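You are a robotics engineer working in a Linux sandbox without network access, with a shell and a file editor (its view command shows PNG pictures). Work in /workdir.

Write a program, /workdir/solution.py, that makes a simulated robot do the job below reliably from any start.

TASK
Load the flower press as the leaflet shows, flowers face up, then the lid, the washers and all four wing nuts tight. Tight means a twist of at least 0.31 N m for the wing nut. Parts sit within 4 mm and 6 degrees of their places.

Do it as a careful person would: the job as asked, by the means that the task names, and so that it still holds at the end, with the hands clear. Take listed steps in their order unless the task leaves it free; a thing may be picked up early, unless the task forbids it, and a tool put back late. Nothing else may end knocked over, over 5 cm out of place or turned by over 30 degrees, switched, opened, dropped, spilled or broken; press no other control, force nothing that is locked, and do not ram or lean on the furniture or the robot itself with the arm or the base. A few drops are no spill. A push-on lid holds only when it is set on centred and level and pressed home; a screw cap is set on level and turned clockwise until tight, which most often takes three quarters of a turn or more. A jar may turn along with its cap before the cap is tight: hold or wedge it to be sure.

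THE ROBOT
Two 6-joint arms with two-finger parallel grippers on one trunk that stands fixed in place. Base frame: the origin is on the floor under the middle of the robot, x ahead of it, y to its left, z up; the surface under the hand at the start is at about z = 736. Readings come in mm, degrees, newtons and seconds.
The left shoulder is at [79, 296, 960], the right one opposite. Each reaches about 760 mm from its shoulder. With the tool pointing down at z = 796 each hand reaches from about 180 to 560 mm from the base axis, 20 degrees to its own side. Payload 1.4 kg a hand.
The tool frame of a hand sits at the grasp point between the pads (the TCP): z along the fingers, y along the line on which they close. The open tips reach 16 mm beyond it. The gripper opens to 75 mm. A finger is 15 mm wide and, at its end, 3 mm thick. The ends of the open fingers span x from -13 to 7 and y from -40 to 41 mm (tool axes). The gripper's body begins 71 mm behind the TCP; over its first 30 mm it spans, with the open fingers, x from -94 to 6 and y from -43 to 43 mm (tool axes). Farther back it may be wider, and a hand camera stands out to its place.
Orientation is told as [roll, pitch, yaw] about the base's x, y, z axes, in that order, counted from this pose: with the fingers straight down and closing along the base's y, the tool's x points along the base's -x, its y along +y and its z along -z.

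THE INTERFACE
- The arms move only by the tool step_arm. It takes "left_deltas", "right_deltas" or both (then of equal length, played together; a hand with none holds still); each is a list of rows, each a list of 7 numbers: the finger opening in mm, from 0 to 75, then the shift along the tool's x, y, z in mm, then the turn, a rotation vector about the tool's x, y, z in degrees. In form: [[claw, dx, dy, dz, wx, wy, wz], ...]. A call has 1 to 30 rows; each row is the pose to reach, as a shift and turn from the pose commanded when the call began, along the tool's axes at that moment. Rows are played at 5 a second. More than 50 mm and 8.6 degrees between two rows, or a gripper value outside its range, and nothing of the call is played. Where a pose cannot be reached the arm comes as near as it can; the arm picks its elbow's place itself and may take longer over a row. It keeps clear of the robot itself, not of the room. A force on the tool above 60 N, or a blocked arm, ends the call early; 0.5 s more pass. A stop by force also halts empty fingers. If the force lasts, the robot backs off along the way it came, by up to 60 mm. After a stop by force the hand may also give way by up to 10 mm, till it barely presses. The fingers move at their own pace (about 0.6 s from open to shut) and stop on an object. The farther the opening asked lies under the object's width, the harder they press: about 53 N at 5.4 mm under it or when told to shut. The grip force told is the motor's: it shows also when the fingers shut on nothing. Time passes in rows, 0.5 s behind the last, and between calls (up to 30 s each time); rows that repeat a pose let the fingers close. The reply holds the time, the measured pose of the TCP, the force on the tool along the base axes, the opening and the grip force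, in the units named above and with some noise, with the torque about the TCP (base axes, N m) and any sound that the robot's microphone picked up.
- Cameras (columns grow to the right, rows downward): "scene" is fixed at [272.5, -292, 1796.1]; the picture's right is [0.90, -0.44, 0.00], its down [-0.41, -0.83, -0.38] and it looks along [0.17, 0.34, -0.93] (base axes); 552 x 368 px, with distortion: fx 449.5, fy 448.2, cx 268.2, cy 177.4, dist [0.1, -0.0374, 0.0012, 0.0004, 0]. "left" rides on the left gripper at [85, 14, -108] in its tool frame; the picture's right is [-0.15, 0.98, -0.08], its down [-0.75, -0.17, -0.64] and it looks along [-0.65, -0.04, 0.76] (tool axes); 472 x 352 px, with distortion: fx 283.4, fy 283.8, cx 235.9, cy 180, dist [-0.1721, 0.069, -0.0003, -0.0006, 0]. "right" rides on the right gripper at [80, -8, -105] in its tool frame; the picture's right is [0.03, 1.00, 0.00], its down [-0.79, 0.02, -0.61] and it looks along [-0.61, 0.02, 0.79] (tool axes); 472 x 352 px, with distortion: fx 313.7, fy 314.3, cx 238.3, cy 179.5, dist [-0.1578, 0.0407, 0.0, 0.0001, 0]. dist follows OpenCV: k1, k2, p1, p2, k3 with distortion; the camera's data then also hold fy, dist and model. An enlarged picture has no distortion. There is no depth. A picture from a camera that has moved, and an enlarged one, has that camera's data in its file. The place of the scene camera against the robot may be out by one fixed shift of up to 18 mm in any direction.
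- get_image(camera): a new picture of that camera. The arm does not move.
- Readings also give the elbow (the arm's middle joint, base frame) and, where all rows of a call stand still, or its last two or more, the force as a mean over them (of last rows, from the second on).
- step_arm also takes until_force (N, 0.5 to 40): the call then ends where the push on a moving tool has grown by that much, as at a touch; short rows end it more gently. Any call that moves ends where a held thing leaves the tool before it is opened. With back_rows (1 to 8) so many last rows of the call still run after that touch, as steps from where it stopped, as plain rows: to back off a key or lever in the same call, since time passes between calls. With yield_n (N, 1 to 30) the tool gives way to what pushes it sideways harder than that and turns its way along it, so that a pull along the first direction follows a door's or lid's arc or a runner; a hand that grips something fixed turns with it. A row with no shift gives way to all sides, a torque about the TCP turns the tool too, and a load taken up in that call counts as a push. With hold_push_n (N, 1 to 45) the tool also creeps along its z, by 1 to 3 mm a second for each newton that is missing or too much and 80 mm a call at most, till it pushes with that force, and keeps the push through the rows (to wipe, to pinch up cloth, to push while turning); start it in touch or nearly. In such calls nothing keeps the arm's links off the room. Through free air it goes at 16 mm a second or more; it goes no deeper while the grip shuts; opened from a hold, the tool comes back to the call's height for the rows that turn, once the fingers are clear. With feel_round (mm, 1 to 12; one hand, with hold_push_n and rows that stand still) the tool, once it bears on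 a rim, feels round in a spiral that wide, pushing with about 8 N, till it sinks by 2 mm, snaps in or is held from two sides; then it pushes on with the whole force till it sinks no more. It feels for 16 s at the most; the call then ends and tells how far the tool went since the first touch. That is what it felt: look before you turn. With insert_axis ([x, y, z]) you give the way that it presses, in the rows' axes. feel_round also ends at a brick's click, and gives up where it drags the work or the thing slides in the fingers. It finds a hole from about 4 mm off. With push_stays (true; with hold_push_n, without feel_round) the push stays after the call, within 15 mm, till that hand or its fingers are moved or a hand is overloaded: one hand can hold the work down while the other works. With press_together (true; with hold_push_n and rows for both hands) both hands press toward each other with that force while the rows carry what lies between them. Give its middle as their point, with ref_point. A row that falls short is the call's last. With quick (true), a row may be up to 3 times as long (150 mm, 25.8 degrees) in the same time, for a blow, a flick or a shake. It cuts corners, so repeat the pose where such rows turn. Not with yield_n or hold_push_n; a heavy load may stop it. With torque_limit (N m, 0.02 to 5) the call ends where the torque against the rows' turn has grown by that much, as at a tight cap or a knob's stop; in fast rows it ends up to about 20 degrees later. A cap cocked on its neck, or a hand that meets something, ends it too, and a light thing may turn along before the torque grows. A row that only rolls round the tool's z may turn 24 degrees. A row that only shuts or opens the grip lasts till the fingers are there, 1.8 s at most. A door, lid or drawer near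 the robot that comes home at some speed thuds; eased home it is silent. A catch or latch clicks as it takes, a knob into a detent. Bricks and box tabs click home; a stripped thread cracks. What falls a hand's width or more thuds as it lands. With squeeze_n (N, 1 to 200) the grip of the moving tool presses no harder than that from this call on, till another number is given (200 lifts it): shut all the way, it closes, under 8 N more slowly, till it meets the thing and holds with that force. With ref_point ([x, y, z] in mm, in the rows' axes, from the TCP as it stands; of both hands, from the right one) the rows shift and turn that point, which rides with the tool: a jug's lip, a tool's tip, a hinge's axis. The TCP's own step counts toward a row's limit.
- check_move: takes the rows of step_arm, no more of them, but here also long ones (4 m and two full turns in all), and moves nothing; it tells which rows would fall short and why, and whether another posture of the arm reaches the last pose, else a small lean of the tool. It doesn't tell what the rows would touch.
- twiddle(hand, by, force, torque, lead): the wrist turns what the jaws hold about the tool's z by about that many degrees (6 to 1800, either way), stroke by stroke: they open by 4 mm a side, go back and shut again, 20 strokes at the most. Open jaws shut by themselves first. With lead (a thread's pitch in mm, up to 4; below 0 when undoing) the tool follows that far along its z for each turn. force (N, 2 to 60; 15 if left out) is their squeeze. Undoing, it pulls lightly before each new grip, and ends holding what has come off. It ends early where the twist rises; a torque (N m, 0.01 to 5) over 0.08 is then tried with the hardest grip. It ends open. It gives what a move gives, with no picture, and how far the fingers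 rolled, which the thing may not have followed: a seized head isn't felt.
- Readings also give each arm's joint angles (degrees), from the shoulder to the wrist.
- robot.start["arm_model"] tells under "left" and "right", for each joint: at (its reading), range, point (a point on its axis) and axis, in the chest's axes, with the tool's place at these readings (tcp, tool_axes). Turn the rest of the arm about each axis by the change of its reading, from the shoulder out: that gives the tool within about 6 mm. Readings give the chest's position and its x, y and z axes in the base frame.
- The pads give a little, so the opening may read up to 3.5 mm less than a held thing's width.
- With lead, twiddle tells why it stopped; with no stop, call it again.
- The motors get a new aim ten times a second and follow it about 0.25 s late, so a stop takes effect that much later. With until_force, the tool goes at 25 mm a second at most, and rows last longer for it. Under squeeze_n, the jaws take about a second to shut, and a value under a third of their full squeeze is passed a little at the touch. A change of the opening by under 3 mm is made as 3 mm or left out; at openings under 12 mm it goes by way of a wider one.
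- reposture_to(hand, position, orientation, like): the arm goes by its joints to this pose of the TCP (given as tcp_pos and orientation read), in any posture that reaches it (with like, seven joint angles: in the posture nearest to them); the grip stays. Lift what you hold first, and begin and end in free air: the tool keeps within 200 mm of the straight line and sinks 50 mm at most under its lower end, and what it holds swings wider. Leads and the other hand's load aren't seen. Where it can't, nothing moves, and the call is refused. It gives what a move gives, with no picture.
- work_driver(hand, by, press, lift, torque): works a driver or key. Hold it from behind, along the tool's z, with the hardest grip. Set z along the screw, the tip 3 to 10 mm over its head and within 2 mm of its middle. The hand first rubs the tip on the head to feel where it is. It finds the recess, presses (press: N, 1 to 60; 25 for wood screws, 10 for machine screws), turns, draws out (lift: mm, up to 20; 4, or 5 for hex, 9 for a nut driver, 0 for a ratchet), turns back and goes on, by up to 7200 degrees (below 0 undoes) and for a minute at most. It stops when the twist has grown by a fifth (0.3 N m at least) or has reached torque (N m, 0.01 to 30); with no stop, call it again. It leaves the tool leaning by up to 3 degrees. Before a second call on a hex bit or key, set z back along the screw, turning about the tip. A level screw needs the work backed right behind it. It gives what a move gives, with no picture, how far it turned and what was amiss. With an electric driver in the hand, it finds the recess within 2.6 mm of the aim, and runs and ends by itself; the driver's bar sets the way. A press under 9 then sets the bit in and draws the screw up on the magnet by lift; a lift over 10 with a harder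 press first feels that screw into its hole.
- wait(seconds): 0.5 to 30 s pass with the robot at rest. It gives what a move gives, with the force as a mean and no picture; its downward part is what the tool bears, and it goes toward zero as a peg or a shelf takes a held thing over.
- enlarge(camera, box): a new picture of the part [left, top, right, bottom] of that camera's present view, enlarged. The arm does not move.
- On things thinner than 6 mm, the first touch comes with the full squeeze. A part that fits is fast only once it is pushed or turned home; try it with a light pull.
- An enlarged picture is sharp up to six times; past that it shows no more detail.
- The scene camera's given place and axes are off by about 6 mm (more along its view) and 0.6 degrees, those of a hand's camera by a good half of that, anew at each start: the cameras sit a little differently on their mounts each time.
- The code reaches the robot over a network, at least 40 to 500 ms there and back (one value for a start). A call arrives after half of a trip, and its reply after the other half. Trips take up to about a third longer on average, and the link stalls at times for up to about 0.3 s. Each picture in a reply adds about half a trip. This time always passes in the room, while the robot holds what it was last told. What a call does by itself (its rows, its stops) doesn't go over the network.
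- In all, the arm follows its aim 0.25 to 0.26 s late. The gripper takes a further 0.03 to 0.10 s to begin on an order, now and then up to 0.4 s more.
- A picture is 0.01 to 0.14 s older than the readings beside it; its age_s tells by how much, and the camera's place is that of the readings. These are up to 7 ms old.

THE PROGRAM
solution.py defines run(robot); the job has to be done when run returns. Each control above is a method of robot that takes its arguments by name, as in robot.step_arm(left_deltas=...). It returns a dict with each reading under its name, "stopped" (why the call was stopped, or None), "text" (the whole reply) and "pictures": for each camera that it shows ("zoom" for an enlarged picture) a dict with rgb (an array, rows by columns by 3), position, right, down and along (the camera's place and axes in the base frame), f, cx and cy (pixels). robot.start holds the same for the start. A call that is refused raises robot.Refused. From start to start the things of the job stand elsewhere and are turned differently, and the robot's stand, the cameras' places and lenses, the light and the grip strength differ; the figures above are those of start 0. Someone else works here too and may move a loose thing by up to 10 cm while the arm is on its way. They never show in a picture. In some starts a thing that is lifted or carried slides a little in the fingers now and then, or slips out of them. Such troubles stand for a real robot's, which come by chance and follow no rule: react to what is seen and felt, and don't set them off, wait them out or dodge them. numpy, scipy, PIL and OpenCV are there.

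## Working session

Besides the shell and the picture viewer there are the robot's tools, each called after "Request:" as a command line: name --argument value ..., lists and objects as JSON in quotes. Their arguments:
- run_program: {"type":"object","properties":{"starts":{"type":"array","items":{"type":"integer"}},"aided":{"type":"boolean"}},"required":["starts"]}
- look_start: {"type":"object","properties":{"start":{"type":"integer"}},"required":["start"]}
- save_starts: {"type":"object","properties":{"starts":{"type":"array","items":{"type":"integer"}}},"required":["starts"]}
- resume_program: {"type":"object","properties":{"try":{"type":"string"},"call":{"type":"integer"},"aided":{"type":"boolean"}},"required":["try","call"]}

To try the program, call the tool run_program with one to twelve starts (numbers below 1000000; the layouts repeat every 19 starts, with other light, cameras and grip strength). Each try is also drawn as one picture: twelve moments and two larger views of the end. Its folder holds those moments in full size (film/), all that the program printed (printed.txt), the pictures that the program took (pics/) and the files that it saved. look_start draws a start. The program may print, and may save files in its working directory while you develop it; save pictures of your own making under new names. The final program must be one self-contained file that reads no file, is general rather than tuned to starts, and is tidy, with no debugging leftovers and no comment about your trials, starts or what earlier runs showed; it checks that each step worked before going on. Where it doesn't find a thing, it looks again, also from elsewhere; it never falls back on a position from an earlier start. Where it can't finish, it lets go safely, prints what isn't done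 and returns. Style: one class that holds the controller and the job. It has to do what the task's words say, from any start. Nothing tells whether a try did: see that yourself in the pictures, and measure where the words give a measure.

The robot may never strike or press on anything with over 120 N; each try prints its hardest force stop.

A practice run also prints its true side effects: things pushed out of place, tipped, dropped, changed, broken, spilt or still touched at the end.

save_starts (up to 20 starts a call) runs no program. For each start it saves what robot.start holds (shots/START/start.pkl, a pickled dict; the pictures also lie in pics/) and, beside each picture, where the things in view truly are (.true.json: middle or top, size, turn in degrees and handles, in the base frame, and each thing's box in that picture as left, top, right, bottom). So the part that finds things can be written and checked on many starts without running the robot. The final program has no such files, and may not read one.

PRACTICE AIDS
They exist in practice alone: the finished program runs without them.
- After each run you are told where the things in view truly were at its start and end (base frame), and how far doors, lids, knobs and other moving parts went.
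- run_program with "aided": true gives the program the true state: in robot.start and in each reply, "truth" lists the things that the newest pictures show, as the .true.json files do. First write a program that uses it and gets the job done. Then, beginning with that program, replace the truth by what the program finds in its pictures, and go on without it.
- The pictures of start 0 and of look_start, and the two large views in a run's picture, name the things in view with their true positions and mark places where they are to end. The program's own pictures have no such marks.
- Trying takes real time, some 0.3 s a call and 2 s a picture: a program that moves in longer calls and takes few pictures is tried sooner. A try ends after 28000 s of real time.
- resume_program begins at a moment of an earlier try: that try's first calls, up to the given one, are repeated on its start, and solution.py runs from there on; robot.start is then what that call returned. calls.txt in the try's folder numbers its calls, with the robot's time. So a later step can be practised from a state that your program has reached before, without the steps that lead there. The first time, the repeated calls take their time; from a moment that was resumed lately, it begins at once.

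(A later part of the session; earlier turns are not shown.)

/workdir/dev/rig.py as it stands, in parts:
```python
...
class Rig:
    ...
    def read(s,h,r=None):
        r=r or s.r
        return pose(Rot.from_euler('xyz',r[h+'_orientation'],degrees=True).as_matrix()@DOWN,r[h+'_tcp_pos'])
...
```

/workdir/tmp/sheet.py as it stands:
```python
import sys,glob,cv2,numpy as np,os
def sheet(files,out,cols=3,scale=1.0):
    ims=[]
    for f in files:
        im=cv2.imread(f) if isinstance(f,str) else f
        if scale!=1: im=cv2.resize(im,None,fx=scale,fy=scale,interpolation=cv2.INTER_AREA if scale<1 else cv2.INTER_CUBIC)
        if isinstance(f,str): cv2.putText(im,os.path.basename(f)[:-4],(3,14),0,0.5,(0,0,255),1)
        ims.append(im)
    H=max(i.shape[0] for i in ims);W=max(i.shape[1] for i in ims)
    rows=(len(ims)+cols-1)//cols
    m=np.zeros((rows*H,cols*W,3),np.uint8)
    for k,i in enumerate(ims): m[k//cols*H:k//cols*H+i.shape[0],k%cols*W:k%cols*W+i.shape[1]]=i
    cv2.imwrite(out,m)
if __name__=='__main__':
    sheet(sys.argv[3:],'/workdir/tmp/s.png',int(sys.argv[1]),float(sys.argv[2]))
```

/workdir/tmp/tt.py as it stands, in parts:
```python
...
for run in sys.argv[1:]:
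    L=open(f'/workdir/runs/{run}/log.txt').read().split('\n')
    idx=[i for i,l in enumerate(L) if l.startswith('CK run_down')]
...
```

```bash
cd /workdir; cat src/80_load.py src/90_job.py
```

```text
    # ------------------------------------------------------------------ loading the press

    PROBES = [(0, 0), (0, 0), (1.2, 0), (-1.2, 0), (0, 1), (0, -1), (2.4, 0), (-2.4, 0)]

    def seats(self, kind, place, face):
        """The poses on the press in which a part may end; all flowers point the same way."""
        yaws = range(0, 360, 180 if kind in ("card", "lid") else 15)
        flowers = [part for part in self.fitted if part.face not in (None, "spacer")]
        if flowers and face not in (None, "spacer"):
            yaws = [bearing(flowers[0].seat[:, 0])]
        return [pose(spin(yaw), np.multiply(place, self.scale)) for yaw in yaws]

    def install(self, kind, place, face=None):
        """Fetches a part and sets it on the press, until it is seen to sit there."""
        def best_seat(arm, thing, grip):
            claw = {"card": 60, "lid": 36, "washer": 28, "nut": 18}[kind]
            tools = [shifted(self.press.frame @ seat @ inverse(grip), 7 * UP) for seat in seats]
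            costs = [self.strain(arm, tool, claw, thing) for tool in tools]
            return min(costs), seats[np.argmin(costs)]

        def placed(thing):
            offs = [norm(gap(self.press.frame @ seat, thing.frame)) for seat in seats]
            thing.seat = seats[np.argmin(offs)]
            return min(offs) < 8 and self.sits(self.nearer_arm(self.middle(thing)), thing, 90)

        seats = self.seats(kind, place, face)
        for _ in range(7):
            part = self.fetch(kind, face, lambda *how: best_seat(*how)[0], placed)
            arm = next((arm for arm in self.arms if arm.held), None)
            if not arm or self.deliver(arm, part, best_seat(arm, part, part.grip)[1]):
                self.forget(part)
                self.fitted.append(part)
                if kind == "lid":
                    on_top = [solid(apply(part.seat, piece.points * self.scale) / self.scale) for piece in part.parts]
                    self.press.parts = on_top + self.press.parts
                self.mark(face or kind)  # DEV
                return
        raise RuntimeError(f"the {face or kind} could not be set on the press")

    def deliver(self, arm, part, seat):
        """Takes the held part to a seat; tells whether it sits there, and else looks where it has got to."""
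        part.seat = seat
        if not self.lower_onto_studs(arm, part) and self.shut(arm, part) > 1.5:
            self.put_down(arm, part.taken_at)
            self.find_press()
            return False
        self.let_go(arm)
        last = part.frame
        arrived = norm(gap(last, self.press.frame @ part.seat)[:2]) < 15
        if arrived and any(self.sits(arm, part, yaw) for yaw in (None, 0, 90)):
            return True
        part.frame, part.tried = last, []
        self.find_again(part, 50, arm)
        return False

    def lower_onto_studs(self, arm, part):
        """Threads the held part past the tips of the studs and dowels; tells whether it got to its seat."""
        release = part.seat[2, 3] + {"card": 4.5, "washer": 5.5}.get(part.kind, 0.0)
        gates = np.multiply([self.STUD_TOP] + [self.DOWEL_TOP] * (part.kind == "card"), self.scale)
        if not self.approach(arm, part, gates[0]):
            return False
        self.move(arm, self.over_seat(part, gates[0] + 10), step=5)
        for gate, probes in zip(gates, (self.PROBES, [None] + self.PROBES)):
            if not any(self.pass_gate(arm, part, gate, max(gate - 9, release), probe) for probe in probes):
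                return False
        if release < gates[-1] - 10:
            self.bring(arm, part, release, 1.2)
        return True

    def approach(self, arm, part, height):
        """Carries the held part to where the press shows past it; tells whether both are seen there."""
        for _ in range(4):
            before = self.press.frame
            self.travel(arm, self.lookout(arm, part, height))
            self.anchor(arm)
            part.frame = self.hand(arm) @ part.grip
            if not self.still_holds(arm):
                return False
            if not self.see_press(arm):
                self.find_press()
            elif norm(gap(self.press.frame, before)) < 6:
                self.press.sighted = self.press.frame
                return self.see_both(arm, part, height)
        return False

    def line_up(self, arm, part, gate, aside):
        """Brings the held part just above tips of a height; returns how far off it stays, or None if it is lost."""
        off, damping = np.zeros(6), 0.0
        for _ in range(5):
            if not self.still_holds(arm):
                return None
            self.bring(arm, part, gate + 2, 0.4, aside - damping * np.r_[off[:2], 0])
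            if not self.see_both(arm, part, gate):
                return None
            before, off = off, gap(self.over_seat(part, gate + 2, aside) @ part.grip, part.frame)
            damping = 0.4 * (off[:2] @ before[:2] < 0)
            print('   off', off)  # DEV
            if norm(off[:2]) + abs(off[5]) * (part.kind in ("card", "lid")) < (0.9 if part.kind == "card" else 0.6):
                break
        return np.r_[off[:2], 0]

    def pass_gate(self, arm, part, gate, below, probe):
        """Lowers the held part, lined up anew if a probe is given; tells whether it went past tips of a height."""
        aside = np.zeros(3)
        if probe is None:
            self.bring(arm, part, gate + 2, 0.4)
        else:
            aside = spin(bearing(self.hand(arm)[:, 0])) @ np.r_[probe, 0]
            off = self.line_up(arm, part, gate, aside)
            if off is None:
                return False
            aside -= off / 2
        self.bring(arm, part, max(gate - 1.5, below), 0.55, aside)
        self.bring(arm, part, below, 1.5, aside)
        if part.kind == "lid" and (self.hand(arm) - self.over_seat(part, below))[2, 3] > 5:
            tool = self.over_seat(part, below, aside)
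            stirs = [np.r_[spin(45 * k)[:, 0] * (1 + k / 12), 0, 0, np.sin(1.3 * k) * k / 15] for k in range(25)]
            self.move(arm, *(nudged(tool, stir) for stir in stirs), tool)
            print('   stirred', gap(self.over_seat(part, below), self.hand(arm)))  # DEV
        if not self.see_both(arm, part, gate):
            return False
        corners = apply(inverse(self.press.frame) @ part.frame, part.parts[0].points * [1, 1, 0] * part.scale)
        height = corners[:, 2].max() if part.kind == "card" else corners[:, 2].mean()
        centred = norm(corners.mean(0)[:2] - part.seat[:2, 3]) < 2 + (probe is None)
        print('  gate %.1f %.1f' % (height - gate, below - gate), gap(inverse(self.press.frame) @ part.frame, part.seat), self.ft(arm), self.n)  # DEV
        if height < gate - 4 or (centred and height < below + 2.5):
            return True
        self.bring(arm, part, gate + 4, 2, aside)
        return False

    def over_seat(self, part, height, aside=(0, 0, 0)):
        """The tool's pose that has the held part at a height above the press's foot."""
        frame = shifted(self.press.frame @ part.seat, aside + UP * (height - part.seat[2, 3]))
        return frame @ inverse(part.grip)

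    def bring(self, arm, part, height, within, aside=(0, 0, 0)):
        goal = self.over_seat(part, height, aside)
        if norm(gap(goal, self.hand(arm))[:3]) > 5:
            self.move(arm, goal, step=2.5)
        angle = within * np.array([1.5, 1.5, 0.8]) if part.kind in ("card", "lid") else 2.5
        self.settle(arm, goal, part.grip[:3, 3], (within, within, max(within, 0.8)), angle, int(1.7 / within ** 2) + 1)
        print('   bring %.1f' % height, gap(goal @ part.grip, self.hand(arm) @ part.grip), self.n)  # DEV

    def lookout(self, arm, part, height):
        """A pose near the one over the seat from which the camera sees the studs past the held part."""
        studs = self.STUDS * self.scale if part.kind in ("card", "lid") else [part.seat[:2, 3]]
        marks = apply(self.press.frame, [(x + dx, y + dy, z * self.scale) for (x, y), dx, dy, z
                                         in product(studs, (-3, 3), (-3, 3), (60, 68, 75))])
        lens, choices = self.lenses[arm.name], []
        for x, y, z in product(*[(0, -12, 12, -40, 40, -60, 60)] * 2, (10, 22)) if part.kind != "card" else [(0, 0, 10)]:
            tool = self.over_seat(part, height + z, self.press.frame[:3, :3] @ [x, y, 0])
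            view = Record(rgb=lens["rgb"], f=lens["f"], centre=np.array([lens["cx"], lens["cy"]]),
                          frame=tool @ arm.mount, tool=tool, opening=self.opening(arm))
            part.frame = tool @ part.grip
            seen = self.in_sight(view, marks) & ~self.hides(part, view.frame[:3, 3], marks, 1)
            choices.append((seen.mean() - norm([x, y, z]) / 200 - (self.solve(arm, tool)[1] < 3), tool))
        return max(choices, key=lambda pair: pair[0])[1]

    def see_both(self, arm, part, height):
        """Measures the held part and the press in the same pictures; tells whether the part is still held."""
        large = part.kind in ("card", "lid")
        part.frame, target = self.hand(arm) @ part.grip, self.over_seat(part, height - 6) @ part.grip
        views = [self.look(arm, np.vstack([self.around(apply(frame, (x, 0, 0)), 40 if large else 20)
                                           for frame in (part.frame, target)])) for x in ((-55, 55) if large else (0,))]
        if not self.see_held(arm, views):
            return False
        if part.kind == "lid":
            self.press.frame = self.press.sighted
            self.fit(self.press, views + [self.look(arm)], [0.7, 0.7, 0.2, 0, 0, 0.15], 2.5)
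        elif not self.see_press(arm):
            return False
        elif large:
            self.fit(self.press, views, [1, 1, 0.2, 0, 0, 0], 2)
        else:
            stud = self.make_thing("stud", self.press.frame @ pose(None, part.seat[:3, 3] * [1, 1, 0]))
            support = self.fit(stud, views, [0.6, 0.6, 0, 0, 0, 0], 2)
            print('   stud %.2f' % support, apply(inverse(self.press.frame), stud.frame[:3, 3])[:2] - part.seat[:2, 3], self.press.frame[2, 3] - self.table)  # DEV
            if support > 0.5:
                part.seat = pose(part.seat, [*apply(inverse(self.press.frame), stud.frame[:3, 3])[:2], part.seat[2, 3]])
        return True

    def see_press(self, arm):
        """Follows the press in a wide picture; tells whether it is still about where it was.

        Behind a held card or lid too little of it shows to tell its turn.
        """
        view, last = self.look(arm), self.press.frame
        turn = {"card": 0.0, "lid": 0.1}.get(arm.held and arm.held.kind, 2.0)
        if self.fit(self.press, [view], [3, 3, 0.2 + 0.4 * turn, 0, 0, turn], 6) > 0.66 + 0.03 * turn:
            self.press.frame[2, 3] = np.clip(self.press.frame[2, 3], self.table - 2, self.table + 2)
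            return True
        self.press.frame = last
        return turn > 1 and self.spot(self.press, [view]) > 0

    def sits(self, arm, part, yaw):
        """Whether a part that was let go lies on its seat, seen from where the hand is or with it at a yaw."""
        part.frame = self.press.frame @ part.seat
        if yaw is None:
            self.move(arm, self.raised(arm, self.hand(arm)))
        else:
            self.peer(arm, self.middle(part), 240, yaw, 24)
        if not (self.see_press(arm) or self.inspect(arm, self.press, 40 if yaw is None else 110)):
            return False
        part.frame = seat = self.press.frame @ part.seat
        if part.kind == "nut":
            return self.see_nut(arm, part)
        view = self.close_up(arm, part, 12)
        support = self.fit(part, [view], [1.5, 1.5, 0.5, 1, 2, 2], 4)
        there = support > 0.66 and self.looks_right(part, view) and not part.face_down
        print('   support %.2f' % support)  # DEV
        off = gap(part.frame, seat)
        print('  sits', there, off)  # DEV
        return there and norm(off[:3]) < 3.5 and lean(part.frame) < (9 if part.kind == "washer" else 3)
    # ------------------------------------------------------------------ the job

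    def get_to_know(self):
        self.faces = self.read_leaflet()
        kinds = ["lid", "card", "base", "nut"]
        for rows in ((490,), (330, 560)):
            if len(self.loose("tray")) < 2 or any(map(self.lacks, kinds)):
                self.take_stock(kinds, rows)
        if not self.loose("base") or len(self.loose("tray")) < 2:
            raise RuntimeError("the press and its two trays were not found")
        self.press = self.loose("base")[0]
        self.parts_tray, *_, self.card_tray = sorted(self.loose("tray"), key=lambda tray: tray.frame[1, 3])
        self.tray_home = self.card_tray.frame

    def arrange(self):
        def placed():
            off = gap(site, self.press.frame)
            return norm(off[:2]) < 25 and abs(wrap(off[5], 180)) < 10

        site = self.loading_site()
        print('site', site[:2, 3], bearing(site[:, 0]))  # DEV
        self.shift_tray(self.tray_berth(site))
        for _ in range(3):
            self.shift_press(site, placed)
            self.shift_tray(self.tray_berth(self.press.frame))
            if self.measure_press():
                return
        raise RuntimeError("the press could not be measured")

    def load_cards(self):
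        for number, face in enumerate(self.faces):
            if number >= len(self.on_press("card")):
                self.install("card", (0, 0, self.BOARD + number * self.CARD), face)
        self.shift_tray(self.tray_home)

    def on_press(self, kind):
        return [part for part in self.fitted if part.kind == kind]

    def fill_studs(self, kind, height):
        """Sets a part of a kind on each stud that has none."""
        for stud in self.STUDS:
            if all(norm(part.seat[:2, 3] - stud) > 20 for part in self.on_press(kind)):
                self.install(kind, (*stud, height))

    def close_press(self):
        stack = self.BOARD + len(self.faces) * self.CARD
        if not self.on_press("lid"):  # DEV
          self.install("lid", (0, 0, stack))  # DEV
        # FINAL self.install("lid", (0, 0, stack))
        self.fill_studs("washer", stack + self.LID)

    def slack_nuts(self, axis):
        """The nuts on the press that are not yet tight, the farthest along an axis first."""
        nuts = [nut for nut in self.on_press("nut") if not nut.tight]
        return sorted(nuts, key=lambda nut: -(self.press.frame @ nut.seat)[axis, 3])

    def fasten(self):
        """Sets the nuts on, runs them all down and then tightens them, until all four have stayed tight."""
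        for _ in range(7):
            self.fill_studs("nut", self.STARTED)
            for nut in self.slack_nuts(0):
                if nut.stop is None:
                    self.run_down(nut)
                    self.mark("run_down")  # DEV
            for nut in self.slack_nuts(1):
                self.tighten(nut)
                self.mark("tighten")  # DEV
            self.check_nuts()
            if sum(nut.tight for nut in self.on_press("nut")) == len(self.STUDS):
                return
        raise RuntimeError("a wing nut does not stay tight")

    def withdraw(self):
        """Sets down what is still held and takes both hands clear."""
        for arm in sorted(self.arms, key=lambda arm: (arm.held is not None, -lean(self.hand(arm)))):
            if arm.held:
                self.put_down(arm, arm.held.taken_at)
            elif arm.claw == 0 and self.opening(arm) > 1.2:
                self.let_go(arm)
            self.park(arm)

    def do_job(self):
        steps = [(self.calibrate, "measuring the arms"), (self.get_to_know, "finding the parts"),
                 (self.arrange, "bringing the work within reach"), (self.load_cards, "stacking the cards"),
                 (self.close_press, "putting on the lid and the washers"), (self.fasten, "tightening the wing nuts")]
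        try:
            while steps:
                steps[0][0]()
                steps.pop(0)
            print("The press is loaded and its four wing nuts are tight.")
        except (RuntimeError, ValueError, self.robot.Refused) as trouble:
            print(f"Stopped because {trouble}. Not done: {', '.join(name for _, name in steps)}.")
        with suppress(self.robot.Refused):
            self.withdraw()


def run(robot):
    FlowerPress(robot).do_job()
```

```bash
cd /workdir; python3 tmp/ev.py 'CK flipped' 'Traceback' 12 036_start39 036_start50; python3 tmp/ev.py "FAULT \('card', 0" 'Traceback' 12 036_start40 036_start51;  python3 tmp/ev.py "FAULT \('card', 1" 'Traceback' 12 036_start43 036_start46; python3 tmp/ev.py "FAULT \('card', 2" 'Traceback' 12 036_start44;  python3 tmp/ev.py "FAULT \('card', 3" 'Traceback' 12 036_start47; python3 tmp/ev.py "CK fern" 'Traceback' 12 036_start48
```

```text
== 036_start39 145
 card 432,100,747 l(0,0,-0.4),180,-13,5,0 c3.9 s.84/.95 s.35/.67 s.28/.46 s.25/.38 s.22/.33 s.21/.34 s.83/.93
 card 432,100,748 l(0,0,-0.4),180,-13,5,0 c6.6 s.82/.95 s.35/.67 s.30/.44 s.27/.42 s.23/.38 s.22/.35 s.80/.94
 card 432,100,748 l(0,0,-0.4),180,-13,5,0 c9.7 s.76/.95 s.31/.46 s.27/.43 s.21/.37 s.19/.38 s.18/.38 s.84/.93
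 card 472,101,747 l(0,0,-0.4),180,-13,5,0 c13.3
 card 470,114,747 None
 card 463,126,747 None
 card 401,126,747 None
 card 395,114,747 None
 card 392,101,747 l(0,0,-0.4),180,-13,5,0 c13.3
 card 395,87,747 None
 card 401,75,747 None
 card 412,66,747 None
== 036_start50 48
 card 458,155,741 l(0,0,-0.4),0,-13,5,0 c4.5 s.84/.98 s.31/.86 s.28/.47 s.27/.60 s.22/.61 s.18/.27 s.86/.95
 card 458,155,741 l(0,0,-0.4),0,-13,5,0 c7.5 s.81/.98 s.34/.86 s.20/.40 s.19/.33 s.19/.59 s.18/.27 s.84/.95
 card 458,156,741 l(0,0,-0.4),0,-13,5,0 c10.5 s.83/.98 s.30/.86 s.29/.60 s.27/.45 s.18/.28 s.17/.29 s.87/.95
 card 498,155,741 l(0,0,-0.4),0,-13,5,0 c13.4
 card 496,168,741 l(0,0,-0.4),0,-13,5,0 c13.4
 card 489,180,741 l(0,0,-0.4),0,-13,5,0 c13.4
 card 478,189,741 l(0,0,-0.4),0,-13,5,0 c13.4
 card 465,194,741 l(0,0,-0.4),0,-13,5,0 c13.4
 card 451,194,741 l(0,0,-0.4),0,-13,5,0 c13.4
 card 438,189,741 l(0,0,-0.4),0,-13,5,0 c13.4
 card 427,180,741 l(48,0,-0.4),0,0,-16,0 c-21.3
 card 420,168,741 l(48,0,-0.4),0,0,-16,0 c-20.9
== 036_start40 39
 s.38/.56 s.35/.53 s.35/.34 s.32/.52 s.32/.54 s.31/.45 s.58/.61
 card 346,-0,779 None s.39/.56 s.35/.33 s.35/.55 s.34/.45 s.29/.50 s.28/.34 s.34/.48 s.32/.45 s.31/.49 s.29/.51 s.28/.34 s.27/.52
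 card 346,0,779 None s.37/.29 s.35/.54 s.34/.51 s.31/.44 s.29/.47 s.29/.47 s.59/.54 s.58/.59
 card 354,9,760 l(0,0,1),0,-13,5,0 c4.4 DRAW8.7 s.33/.51 s.29/.51 s.29/.50 s.25/.44 s.24/.34 s.24/.35 s.42/.52 s.37/.51 s.29/.42 s.27/.38 s.25/.44 s.22/.43
 card 373,1,779 None s.32/.38 s.28/.49 s.28/.48 s.26/.30 s.25/.40 s.24/.34 s.33/.51 s.32/.46 s.27/.34 s.23/.37 s.22/.37 s.22/.42
 card 415,1,740 None
 card 413,15,760 l(0,0,1),0,-13,5,0 c4.4
 card 406,27,760 l(0,0,1),0,-13,5,0 c4.4
 card 395,36,760 l(0,0,1),0,-13,-10,0 c19.6
 card 368,41,760 r(0,0,1),180,-13,5,0 c5.2
 card 355,36,760 None
 card 345,27,760 r(0,0,1),180,-13,20,0 c20.7
== 036_start51 6
 s.42/.51 s.40/.54 s.38/.63 s.31/.46 s.30/.42 s.29/.46 s.46/.49 s.39/.48 s.38/.46 s.37/.45 s.35/.43 s.30/.51
 card 452,264,754 l(0,0,-4.5),0,-13,5,0 c1.1 s.69/.92.. GRIP45.9 g-7.8 g0.8 h.91 g1.6 g0.5 g1.4 h.91 g2.1 h.68 h.55 h.56 g1.5 h.91 h.92 s.76/.94 B.88
 card 377,94,769 l(0,0,-4.5),180,-13,5,0 c1.1 s.23/.44 s.18/.36 s.15/.37 s.14/.31 s.26/.52 s.26/.40 s.21/.47 s.14/.36 s.13/.31 s.13/.38
 card 525,257,755 l(0,0,-0.4),180,-13,5,0 c7.3 s.77/.89 s.77/.89
 card 546,397,754 l(0,0,-4.5),180,-13,5,0 c3.9 s.67/.88 s.72/.93
 card 445,263,755 l(0,0,-4.5),180,-13,5,0 c1.1
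== 036_start43 58
 s.49/.53 s.40/.69
 card 308,70,755 None s.47/.62
 card 307,70,755 None s.47/.62
 card 345,83,745 None
 card 338,96,745 None
 card 328,104,745 None
 card 315,109,745 r(0,0,-0.4),0,-13,5,0 c4.3
 card 301,109,745 r(0,0,-0.4),0,-13,5,0 c4.5
 card 277,96,745 r(0,0,-0.4),0,-13,5,0 c5.3
 card 270,83,745 r(0,0,-0.4),0,-13,5,0 c5.7
 card 268,70,745 r(0,0,-0.4),0,-13,5,0 c6.0
 card 270,56,745 r(0,0,-0.4),0,-13,5,0 c5.8
== 036_start46 43
 s.42/.50 s.35/.54 s.33/.33 s.32/.38 s.32/.38 s.32/.42 s.37/.37 s.35/.50 s.33/.54 s.31/.34 s.30/.70 s.28/.32
 card 321,-53,787 None s.41/.53 s.37/.57 s.36/.46 s.30/.56 s.30/.49 s.28/.49 s.40/.57 s.37/.53 s.37/.54 s.33/.52 s.32/.42 s.32/.48
 card 321,-52,788 None s.41/.52 s.37/.57 s.34/.45 s.31/.51 s.30/.38 s.29/.49 s.38/.56 s.38/.53 s.38/.52 s.32/.53 s.32/.48 s.31/.53
 card 360,-52,767 None
 card 358,-39,767 None
 card 351,-27,771 l(0,0,1),0,-13,5,0 c4.3
 card 340,-18,771 l(0,0,1),0,-13,20,0 c19.5
 card 327,-13,771 r(0,0,1),180,-13,5,0 c4.3
 card 313,-13,771 r(0,0,1),180,-13,5,0 c4.3
 card 300,-18,767 None
 card 289,-27,767 None
 card 282,-39,767 None
== 036_start44 3
 sup0.73 SITST sup0.79 SITSF sup0.83 SITSF s.48/.80 s.47/.77 s.40/.58 s.39/.55 s.39/.58 s.36/.62 s.50/.77 s.49/.82 s.36/.56 s.36/.63
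 card 350,-16,771 l(0,0,1),180,-13,5,0 c7.1 s.36/.59 s.46/.79 s.42/.70 s.41/.57 s.34/.51 s.33/.72 s.31/.53 s.48/.78 s.44/.70 s.42/.60 s.35/.53 s.33/.36 s.32/.54 s.51/.62 s.20/.46 s.20/.48 s.18/.36 s.18/.45 s.17/.53 s.36/.62 s.28/.
 card 335,-25,771 r(0,0,1),0,-13,5,0 c6.6 s.40/.59
== 036_start47 101
 s.47/.96
 card 254,74,747 None s.81/.96
 card 251,75,747 None s.81/.96
 card 288,88,747 None
 card 281,100,747 None
 card 270,109,747 l(0,0,-0.4),180,-13,5,0 c5.2
 card 257,114,747 l(0,0,-0.4),180,-13,5,0 c6.2
 card 243,114,747 l(0,0,-0.4),180,-13,-10,0 c21.5
 card 230,109,747 None
 card 220,100,747 None
 card 213,88,747 None
 card 210,75,747 None
== 036_start48 93
 card 334,106,747 None s.35/.41 s.34/.40 s.18/.30 s.15/.31 s.14/.31 s.14/.39 s.17/.40 s.16/.29 s.15/.31 s.13/.39 s.13/.23 s.58/.71
 card 295,69,753 r(0,0,-0.4),0,-13,5,0 c7.8 s.48/.53 s.25/.29 s.17/.26 s.17/.27 s.61/.71
 card 295,70,753 r(0,0,-2),0,-13,5,-3 c8.9 s.48/.44 s.33/.34 s.24/.28 s.15/.28 s.58/.74
 card 297,71,753 r(0,0,-0.4),0,-13,5,0 c10.6 s.46/.46 s.32/.50 s.23/.35 s.19/.28 s.14/.29 s.58/.74
 card 337,71,753 None
 card 334,85,753 None
 card 327,97,747 None
 card 317,106,747 None
 card 304,111,747 None
 card 290,111,747 None
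 card 277,106,747 None
 card 266,97,747 None
```

```bash
cd /workdir; cat > tmp/e2.py <<'E'
"""e2.py RUN from_regex maxlines [skip]: events without planning noise"""
import sys,re
run,a,n=sys.argv[1],sys.argv[2],int(sys.argv[3]); skip=int(sys.argv[4]) if len(sys.argv)>4 else 0
L=open(f'/workdir/runs/{run}/log.txt').read().split('\n')
i=next(k for k,l in enumerate(L) if re.search(a,l)); L=L[i:]
out=[]
def kind(l): return (l.split() or [''])[0]
k=0
while k<len(L):
    j=k
    while j<len(L) and kind(L[j])==kind(L[k]): j+=1
    g=L[k:j]; w=kind(L[k])
    if w=='grasp' and len(g)>2: out.append(f'grasp x{len(g)}')
    elif w in('spot','askew'):
        o=3 if w=='spot' else 2
        out.append(f'x{len(g)} '+max(g,key=lambda l: float(l.split()[o])).strip())
    elif w in ('bring','off'): pass
    else: out+= [x.strip() for x in g[-2:]]
    k=j
print('==',run,len(out))
for o in out[skip:skip+n]: print(re.sub(r'\s+',' ',re.sub(r'(\d\d)\.\d+',r'\1',o))[:150])
E
python3 tmp/e2.py 036_start39 'CK flipped' 30; python3 tmp/e2.py 036_start50 'CK flipped' 30; cat dev/harness.py
```

```text
== 036_start39 124
CK flipped 286 t=507 real=632
grasp card [432 100 747] ('left', [(0, 0, -0.4), 180, -13, 5, 0], 68, '3.9')
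x7 spot card 0.84 0.95 [433 100 747] -179 0
grasp card [432 100 747 ] ('left', [(0, 0, -0.4), 180, -13, 5, 0], 68, '6.6')
x7 spot card 0.82 0.95 [433 101 747] -179 0
grasp card [431 99 747] ('left', [(0, 0, -0.4), 180, -13, 5, 0], 68, '9.7')
x7 spot card 0.76 0.95 [434 102 747] -179 0
grasp x14
draw 6.8 [-40. 0. 0.] (-0.0, 180)
x1 spot card 0.85 0.93 [416 98 747] -180 0
grasp card [416 98 747] ('left', [(0, 0, -0.4), 180, -13, 5, 0], 68, '12')
x8 spot card 0.77 0.94 [418 100 747] -179 0
grasp card [418 101 750] ('left', [(0, 0, -4.5), 0, -13, 5, 0], 68, '0.5')
x7 spot card 0.82 0.92 [418 99 750] 0 0
grasp card [418 99 750] ('left', [(0, 0, -2), 0, -13, 5, 0], 68, '0.9')
x7 spot card 0.81 0.93 [418 99 750] 0 0
grasp card [418 99 750] ('left', [(0, 0, -0.4), 0, -13, 5, 0], 68, '2.4')
x7 spot card 0.79 0.92 [419 99 750 ] 1 0
grasp x14
draw 5.7 [-40. 0. 0.] (-0.0, 180)
x1 spot card 0.86 0.93 [408 99 750] 1 0
grasp card [408 99 750] ('left', [(0, 0, -4.5), 0, -13, 5, 0], 68, '3.3')
x7 spot card 0.80 0.93 [410 100 750] 1 0
grasp card [410 100 750] ('left', [(0, 0, -2), 0, -13, 5, 0], 68, '3.9')
x7 spot card 0.82 0.92 [409 98 750] 1 0
grasp card [416 100 747] ('left', [(0, 0, -0.4), 180, -13, 5, 0], 68, '15')
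x1 spot card 0.79 0.79 [409 99 754] -179 0
x12 askew 0.81 0.95 [408 99 749] 0 2
grasp card [409 98 750] ('left', [(0, 0, -2), 0, -13, 5, -3], 68, '5.4')
x12 spot card 0.73 0.74 [409 98 757] 0 0
== 036_start50 111
CK flipped 262 t=467 real=569
grasp card [457 154 741] ('left', [(0, 0, -0.4), 0, -13, 5, 0], 68, '4.5')
x7 spot card 0.84 0.98 [458 155 741] -60 0
grasp card [458 154 741] ('left', [(0, 0, -0.4), 0, -13, 5, 0], 68, '7.5')
x7 spot card 0.81 0.98 [458 155 741] -60 0
grasp card [458 156 741] ('left', [(0, 0, -0.4), 0, -13, 5, 0], 68, '10')
x7 spot card 0.83 0.98 [458 156 741] -60 0
grasp x18
draw 9.4 [-40. 0. 0.] (-0.0, 180)
x1 spot card 0.81 0.96 [445 154 741] -59 0
grasp card [445 154 741] ('left', [(0, 0, -0.4), 0, -13, 5, 0], 68, '13')
x8 spot card 0.82 0.97 [446 154 741] -59 0
grasp card [447 156 744] ('left', [(0, 0, -2), 180, -13, 5, 0], 68, '1.2')
x7 spot card 0.77 0.84 [446 154 744] 121 0
x12 askew 0.76 0.96 [446 154. 740] 121 1
grasp card [446 154 744] ('left', [(0, 0, -0.4), 180, -13, 5, 0], 68, '2.4')
x7 spot card 0.76 0.87 [447 155 744] 121 0
grasp card [447 155 744] ('left', [(0, 0, -2), 180, -13, 5, 0], 68, '4.2')
x7 spot card 0.74 0.85 [446 155 744] 121 0
x12 askew 0.75 0.96 [446 154 740 ] -59 1
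grasp x18
draw 8.3 [-40. 0. 0.] (-0.0, 180)
x1 spot card 0.75 0.83 [441 154 744 ] 121 0
x12 askew 0.66 0.97 [441 153 740] -59 0
grasp card [441 154 744 ] ('left', [(0, 0, -0.4), 180, -13, 5, 0], 68, '6.0')
x7 spot card 0.75 0.84 [441 154 744] 121 0
x12 askew 0.72 0.96 [441 154 740 ] 121 1
grasp card [441 154 744] ('left', [(0, 0, -2), 180, -13, 5, -3], 68, '6.1')
x7 spot card 0.74 0.85 [440 154 744] 121 0
x12 askew 0.73 0.96 [441 153 740] -59 1
import sys,pickle,os,time,glob,traceback
from fp import *
np.set_printoptions(precision=2,suppress=True,linewidth=200)
T0=time.time()
class Dev(FlowerPress):
    budget=600; marked=0; between=1100
    def __init__(s,robot,resume=None):
        global T0; T0=time.time()
        if resume:
            s.__dict__.update(pickle.load(open('/workdir/runs/'+resume,'rb'))); s.robot=robot; upgrade(s)
            if 'left_tcp_pos' in robot.start: s.now=robot.start
            for a in s.arms: a.load=np.zeros(6)+a.load*(np.ndim(a.load)>0)
        else:
            super().__init__(robot); s.n=0; s.truth0=robot.start.get('truth'); s.key='%.0f_%.0f_%.0f'%tuple(s.scene_pose[:3,3])
        s.vfile=open('views.pkl','ab')
    def call(s,control,**kw):
        if time.time()-T0>Dev.budget or (Dev.budget<1e9 and time.time()-max(T0,Dev.marked)>Dev.between) or (Dev.budget<1e9 and os.path.exists('/workdir/STOP')): Dev.budget=1e9; raise KeyError('dev budget')
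        s.n+=1
        r=super().call(control,**kw)
        if r.get('truth'): s.truth=r['truth']
        if control not in('enlarge','get_image'):
            odd=[l for l in r['text'].split('\n') if not l.startswith(('stops so far','time_s','left_','right_','chest','left joints','right joints'))]
            if odd: print('  [%d %s]'%(s.n,control),odd)
        return r
    def look(s,*a,**k):
        v=super().look(*a,**k); v.n=s.n; v.truth=getattr(s,'truth',None)
        d=dict(v.__dict__); d.pop('rgb'); pickle.dump(d,s.vfile); s.vfile.flush(); return v
    def mark(s,name):
        s.call('wait',seconds=0.5); Dev.marked=time.time()
        pickle.dump({k:v for k,v in s.__dict__.items() if k not in('robot','vfile')},open(f'ck_{s.n}.pkl','wb')); print('CK',name,s.n,'t=%.0f real=%.0f'%(s.now['time_s'],time.time()-T0))
    def calibrate(s):
        f=f'/workdir/cache/{s.key}.pkl'
        if os.path.exists(f):
            d=pickle.load(open(f,'rb')); s.table=d['table']; s.table_tone=d['tone']
            for a in s.arms: a.offset,a.foot,a.mount=d[a.name]; s.anchor(a); s.park(a)
        else:
            super().calibrate()
            d=dict(table=s.table,tone=s.table_tone,**{a.name:(a.offset,a.foot,a.mount) for a in s.arms})
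            pickle.dump(d,open(s.key+'.cal','wb'))
            try: pickle.dump(d,open(f,'wb'))
            except OSError: pass
    def job(s,first=0,last=6):
        try:
            for f in [s.calibrate,s.get_to_know,s.arrange,s.load_cards,s.close_press,s.fasten][first:last]: f(); s.mark('STEP '+f.__name__)
            s.withdraw(); print('SUCCESS')
        except Exception: traceback.print_exc(file=sys.stdout); s.mark('fail')
    faults=()
    def lower_onto_studs(s,arm,part):
        for f in s.faults:
            if f[0]==part.kind and f[1]==len(s.on_press(part.kind)):
                s.faults=[g for g in s.faults if g is not f]; print('FAULT',f)
                end=s.over_seat(part,s.STUD_TOP*s.scale+10); here=s.hand(arm)
                goal=nudged(here,gap(end,here)*f[2]) if f[2]<1 else end
                goal=nudged(goal,np.r_[s.press.frame[:3,:3]@[f[3],f[4],0],0,0,f[5]])
                s.travel(arm,goal if f[2]==1 else s.raised(arm,goal))
                s.grip(arm,max(20,s.opening(arm)+10)); s.grip(arm,0,6); part.frame=s.hand(arm)@part.grip
                return False
        return super().lower_onto_studs(arm,part)
    def install(s,kind,place,face=None):
        if ('flip',len(s.on_press('card'))) in s.faults and kind=='card':
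            print('FAULT flip'); c=[c for c in s.loose('card') if c.face==face][0]; c.face_down=True; s.turn_over(c); print('FLIPPED',c.face_down,s.middle(c)); s.mark('flipped')
        super().install(kind,place,face)
    def see(s):
        s.call('get_image',camera='scene'); T=list(s.truth)
        for c in('left','right'):
            s.call('get_image',camera=c); T+=[t for t in s.truth if not any(t['name']==u['name'] and norm(np.array(t['centre'])-u['centre'])<3 for u in T)]
        s.truth=T
    def tp(s,name,near=None):
        s.see(); t=s.true(name,near,True)[0]; print('   T',t['name'],t['centre'],t['yaw'],t['tilt']); return np.array(t['centre']),t['yaw']
    def tell(s,arm,nut):
        if not s.truth0: return
        s.look(arm); p=apply(s.press.frame,nut.seat[:3,3])
        print('      T',[(t['centre'],t['yaw']) for t in s.true('lid',None,True)[:1]+s.true('nut',p,True)[:1]],arm.load[5])
    def ft(s,a): return np.r_[s.now.get(a.name+'_mean force',s.now[a.name+'_force']),s.now[a.name+'_ft_torque']]
    def true(s,name,near=None,fresh=False):
        T=[t for t in (s.truth if fresh else s.truth0) if name in t['name'] and ('tray' in name or 'tray' not in t['name'])]
        if near is not None: T.sort(key=lambda t:norm(np.array(t['centre'][:2])-near[:2]))
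        return T
def views(run):
    out={}; f=open(f'/workdir/runs/{run}/views.pkl','rb'); pics=sorted(glob.glob(f'/workdir/runs/{run}/pics/*zoom.png'),key=lambda p:int(os.path.basename(p).split('_')[0]))
    while True:
        try: d=pickle.load(f)
        except EOFError:
            for v,p in zip(list(out.values())[::-1],pics[::-1]): v.file=p
            return out
        out[d['n']]=LazyView(run=run,**d)
class LazyView(Record):
    def __getattr__(s,k):
        if k!='rgb': raise AttributeError(k)
        s.rgb=cv2.imread(s.file)[...,::-1].copy(); return s.rgb
def offline(run,ck=None):
    f=f'/workdir/runs/{run}/ck_{ck}.pkl' if ck else min(glob.glob(f'/workdir/runs/{run}/ck_*.pkl'),key=lambda f:int(f.split('_')[-1][:-4]))
    s=Dev.__new__(Dev); s.__dict__.update(pickle.load(open(f,'rb')))
    for a in s.arms: a.load=np.zeros(6)
    upgrade(s); return s
def upgrade(s):
    for t in s.things+s.fitted: t.__dict__.setdefault('askew',False); t.__dict__.setdefault('stop',None); t.__dict__.setdefault('face_down',False)
    s.__dict__.setdefault('papers',{})
    if not hasattr(s,'parts_tray'): s.parts_tray=min(s.loose('tray'),key=lambda t:t.frame[1,3],default=None)
def grid(v,frame,half,pitch,step):
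    "picture on the xy plane of frame; rows x, columns y, grid lines every step"
    n=[int(2*h/pitch) for h in half]
    im=np.ascontiguousarray(FlowerPress.rectify(v,frame@pose(None,[-half[0],-half[1],0]),n,pitch)[...,::-1]); o=im.copy()
    for a in np.arange(-(max(half)//step),max(half)//step+1)*step:
        r,c=int(round((a+half[0])/pitch)),int(round((a+half[1])/pitch))
        cv2.line(o,(0,r),(n[1],r),(255,255,0)); cv2.line(o,(c,0),(c,n[0]),(255,255,0))
        for i in(im,o): cv2.putText(i,'%g'%a,(0,r),0,0.35,(0,0,255)); cv2.putText(i,'%g'%a,(c,10),0,0.35,(0,0,255))
    return cv2.addWeighted(im,.7,o,.3,0)
def overlay(s,v,things,z=1):
    im=cv2.resize(np.ascontiguousarray(v.rgb[...,::-1]),None,fx=z,fy=z)
    for t in things:
        for p in s.project(v,s.outline(t,v)[0]): cv2.circle(im,tuple((((p+.5)*z-.5)*16).astype(int)),8,(0,255,0),-1,cv2.LINE_AA,4)
    return im
def label(im,t):
    cv2.putText(im,t,(2,12),0,.45,(0,0,255)); return im
def from_truth(s,t):
    n=t['name']; kind='base' if 'base' in n else 'lid' if 'lid' in n else 'washer' if 'washer' in n else 'nut' if 'nut' in n else 'card'
    return s.make_thing(kind,pose(spin(t['yaw']),np.array(t['centre'])-UP*t['size'][2]/2),n.split()[0] if kind=='card' else None)
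```

```bash
cd /workdir; cat tmp/h4.py; cat tmp/pv.py; grep -n -A12 'CK flipped' runs/036_start39/log.txt | cut -c1-160; sed -n 286,310p runs/036_start39/calls.txt | cut -c1-100
```

```text
import sys,re,time,io,contextlib; sys.path.insert(0,'/workdir/dev'); sys.path.insert(0,'/workdir/tmp')
from harness import *
for run,ck,face,ns,at in (('034_start41',273,'spacer',(303,305),(343,0,830)),('034_start44',321,'daisy',(340,342),(298,22,830)),('034_start51',530,'fern',(555,557),(345,245,800))):
    V=views(run); s=offline(run,ck); c=[c for c in s.loose('card') if c.face==face][0]
    s.papers={'fern':np.array([-.04,.04]),'spacer':np.array([.18,-.19])} if face=='fern' else {}
    c.frame=pose(s.press.frame,at); vs=iter([V[n] for n in ns]); s.peer=lambda *a:True; s.close_up=lambda *a:next(vs)
    t=time.time()
    with contextlib.redirect_stdout(io.StringIO()): ok=s.inspect(s.left,c,50)
    print(run,ok,s.middle(c),bearing(c.frame[:,0]),lean(c.frame),c.askew,c.face_down,time.time()-t)
    if not s.choose_grasp(c,lambda *a:0):
        s.travel=lambda *a:False; s.draw_clear(c); c.tried.append(None); s.draw_clear(c)
"""pv.py RUN kind lo hi [cols scale] | RUN kind n1,n2,...  contact sheet of views with nearest truth of kind"""
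import sys; sys.path.insert(0,'/workdir/dev'); sys.path.insert(0,'/workdir/tmp')
from harness import *
from sheet import sheet
run,kind=sys.argv[1:3]; V=views(run); a=sys.argv[3:]
if ',' in a[0]: ns=[int(n) for n in a[0].split(',') if n]; a=a[1:]
else: ns=[n for n in V if int(a[0])<=n<=int(a[1])]; a=a[2:]
cols,sc=(int(a[0]),float(a[1])) if a else (5,0.62)
ims=[]
for n in ns[:25]:
    v=V[n]; im=cv2.resize(np.ascontiguousarray(v.rgb[...,::-1]),None,fx=sc,fy=sc,interpolation=cv2.INTER_AREA)
    T=[t for t in v.truth or [] if kind in t['name'] and 'tray' not in t['name']]
    T.sort(key=lambda t:norm(FlowerPress.project(v,t['centre'])-[236,176]))
    txt='%d %s '%(n,v.name[0])+(' '.join('%d'%c for c in T[0]['centre'])+' y%d t%d'%(T[0]['yaw'],T[0]['tilt']) if T else '')
    cv2.rectangle(im,(0,0),(300,15),(255,255,255),-1); ims.append(label(im,txt))
sheet(ims,'/workdir/tmp/s.png',cols); print(len(ns))
81:CK flipped 286 t=507 real=632
82-grasp card [432.38 100.23 747.48] ('left', [(0, 0, -0.4), 180, -13, 5, 0], 68, '3.9')
83-   spot card 0.84 0.95 [433.47 100.62 747.55] -179 0
84-   spot card 0.35 0.67 [446.48 100.72 747.5 ] -179 0
85-   spot card 0.28 0.46 [433.64 105.05 747.28] 175 0
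86-   spot card 0.25 0.38 [433.91  83.51 747.13] -179 0
87-   spot card 0.22 0.33 [432.51  94.38 747.25] 171 0
88-   spot card 0.21 0.34 [434.4   92.31 747.08] -169 0
89-   spot card 0.83 0.93 [432.01 100.47 747.7 ] -179 0
90-grasp card [432.01 100.47 747.7 ] ('left', [(0, 0, -0.4), 180, -13, 5, 0], 68, '6.6')
91-   spot card 0.82 0.95 [433.93 101.9  747.42] -179 0
92-   spot card 0.35 0.67 [446.7  102.06 747.48] -179 0
93-   spot card 0.30 0.44 [433.84  96.1  747.28] 174 0
286 507.1 s wait
287 510.3 s step_arm
288 511.3 s reposture_to
289 511.5 s enlarge
290 515.8 s step_arm
291 516.1 s enlarge
292 519.2 s step_arm
293 519.5 s enlarge
294 523.1 s step_arm
295 524.1 s reposture_to
296 524.3 s enlarge
297 528.6 s step_arm
298 528.9 s enlarge
299 532.0 s step_arm
300 532.2 s enlarge
301 535.9 s step_arm
302 536.8 s reposture_to
303 537.0 s enlarge
304 541.3 s step_arm
305 541.5 s enlarge
306 544.7 s step_arm
307 544.9 s enlarge
308 551.9 s step_arm
309 558.7 s step_arm
310 562.5 s step_arm
```

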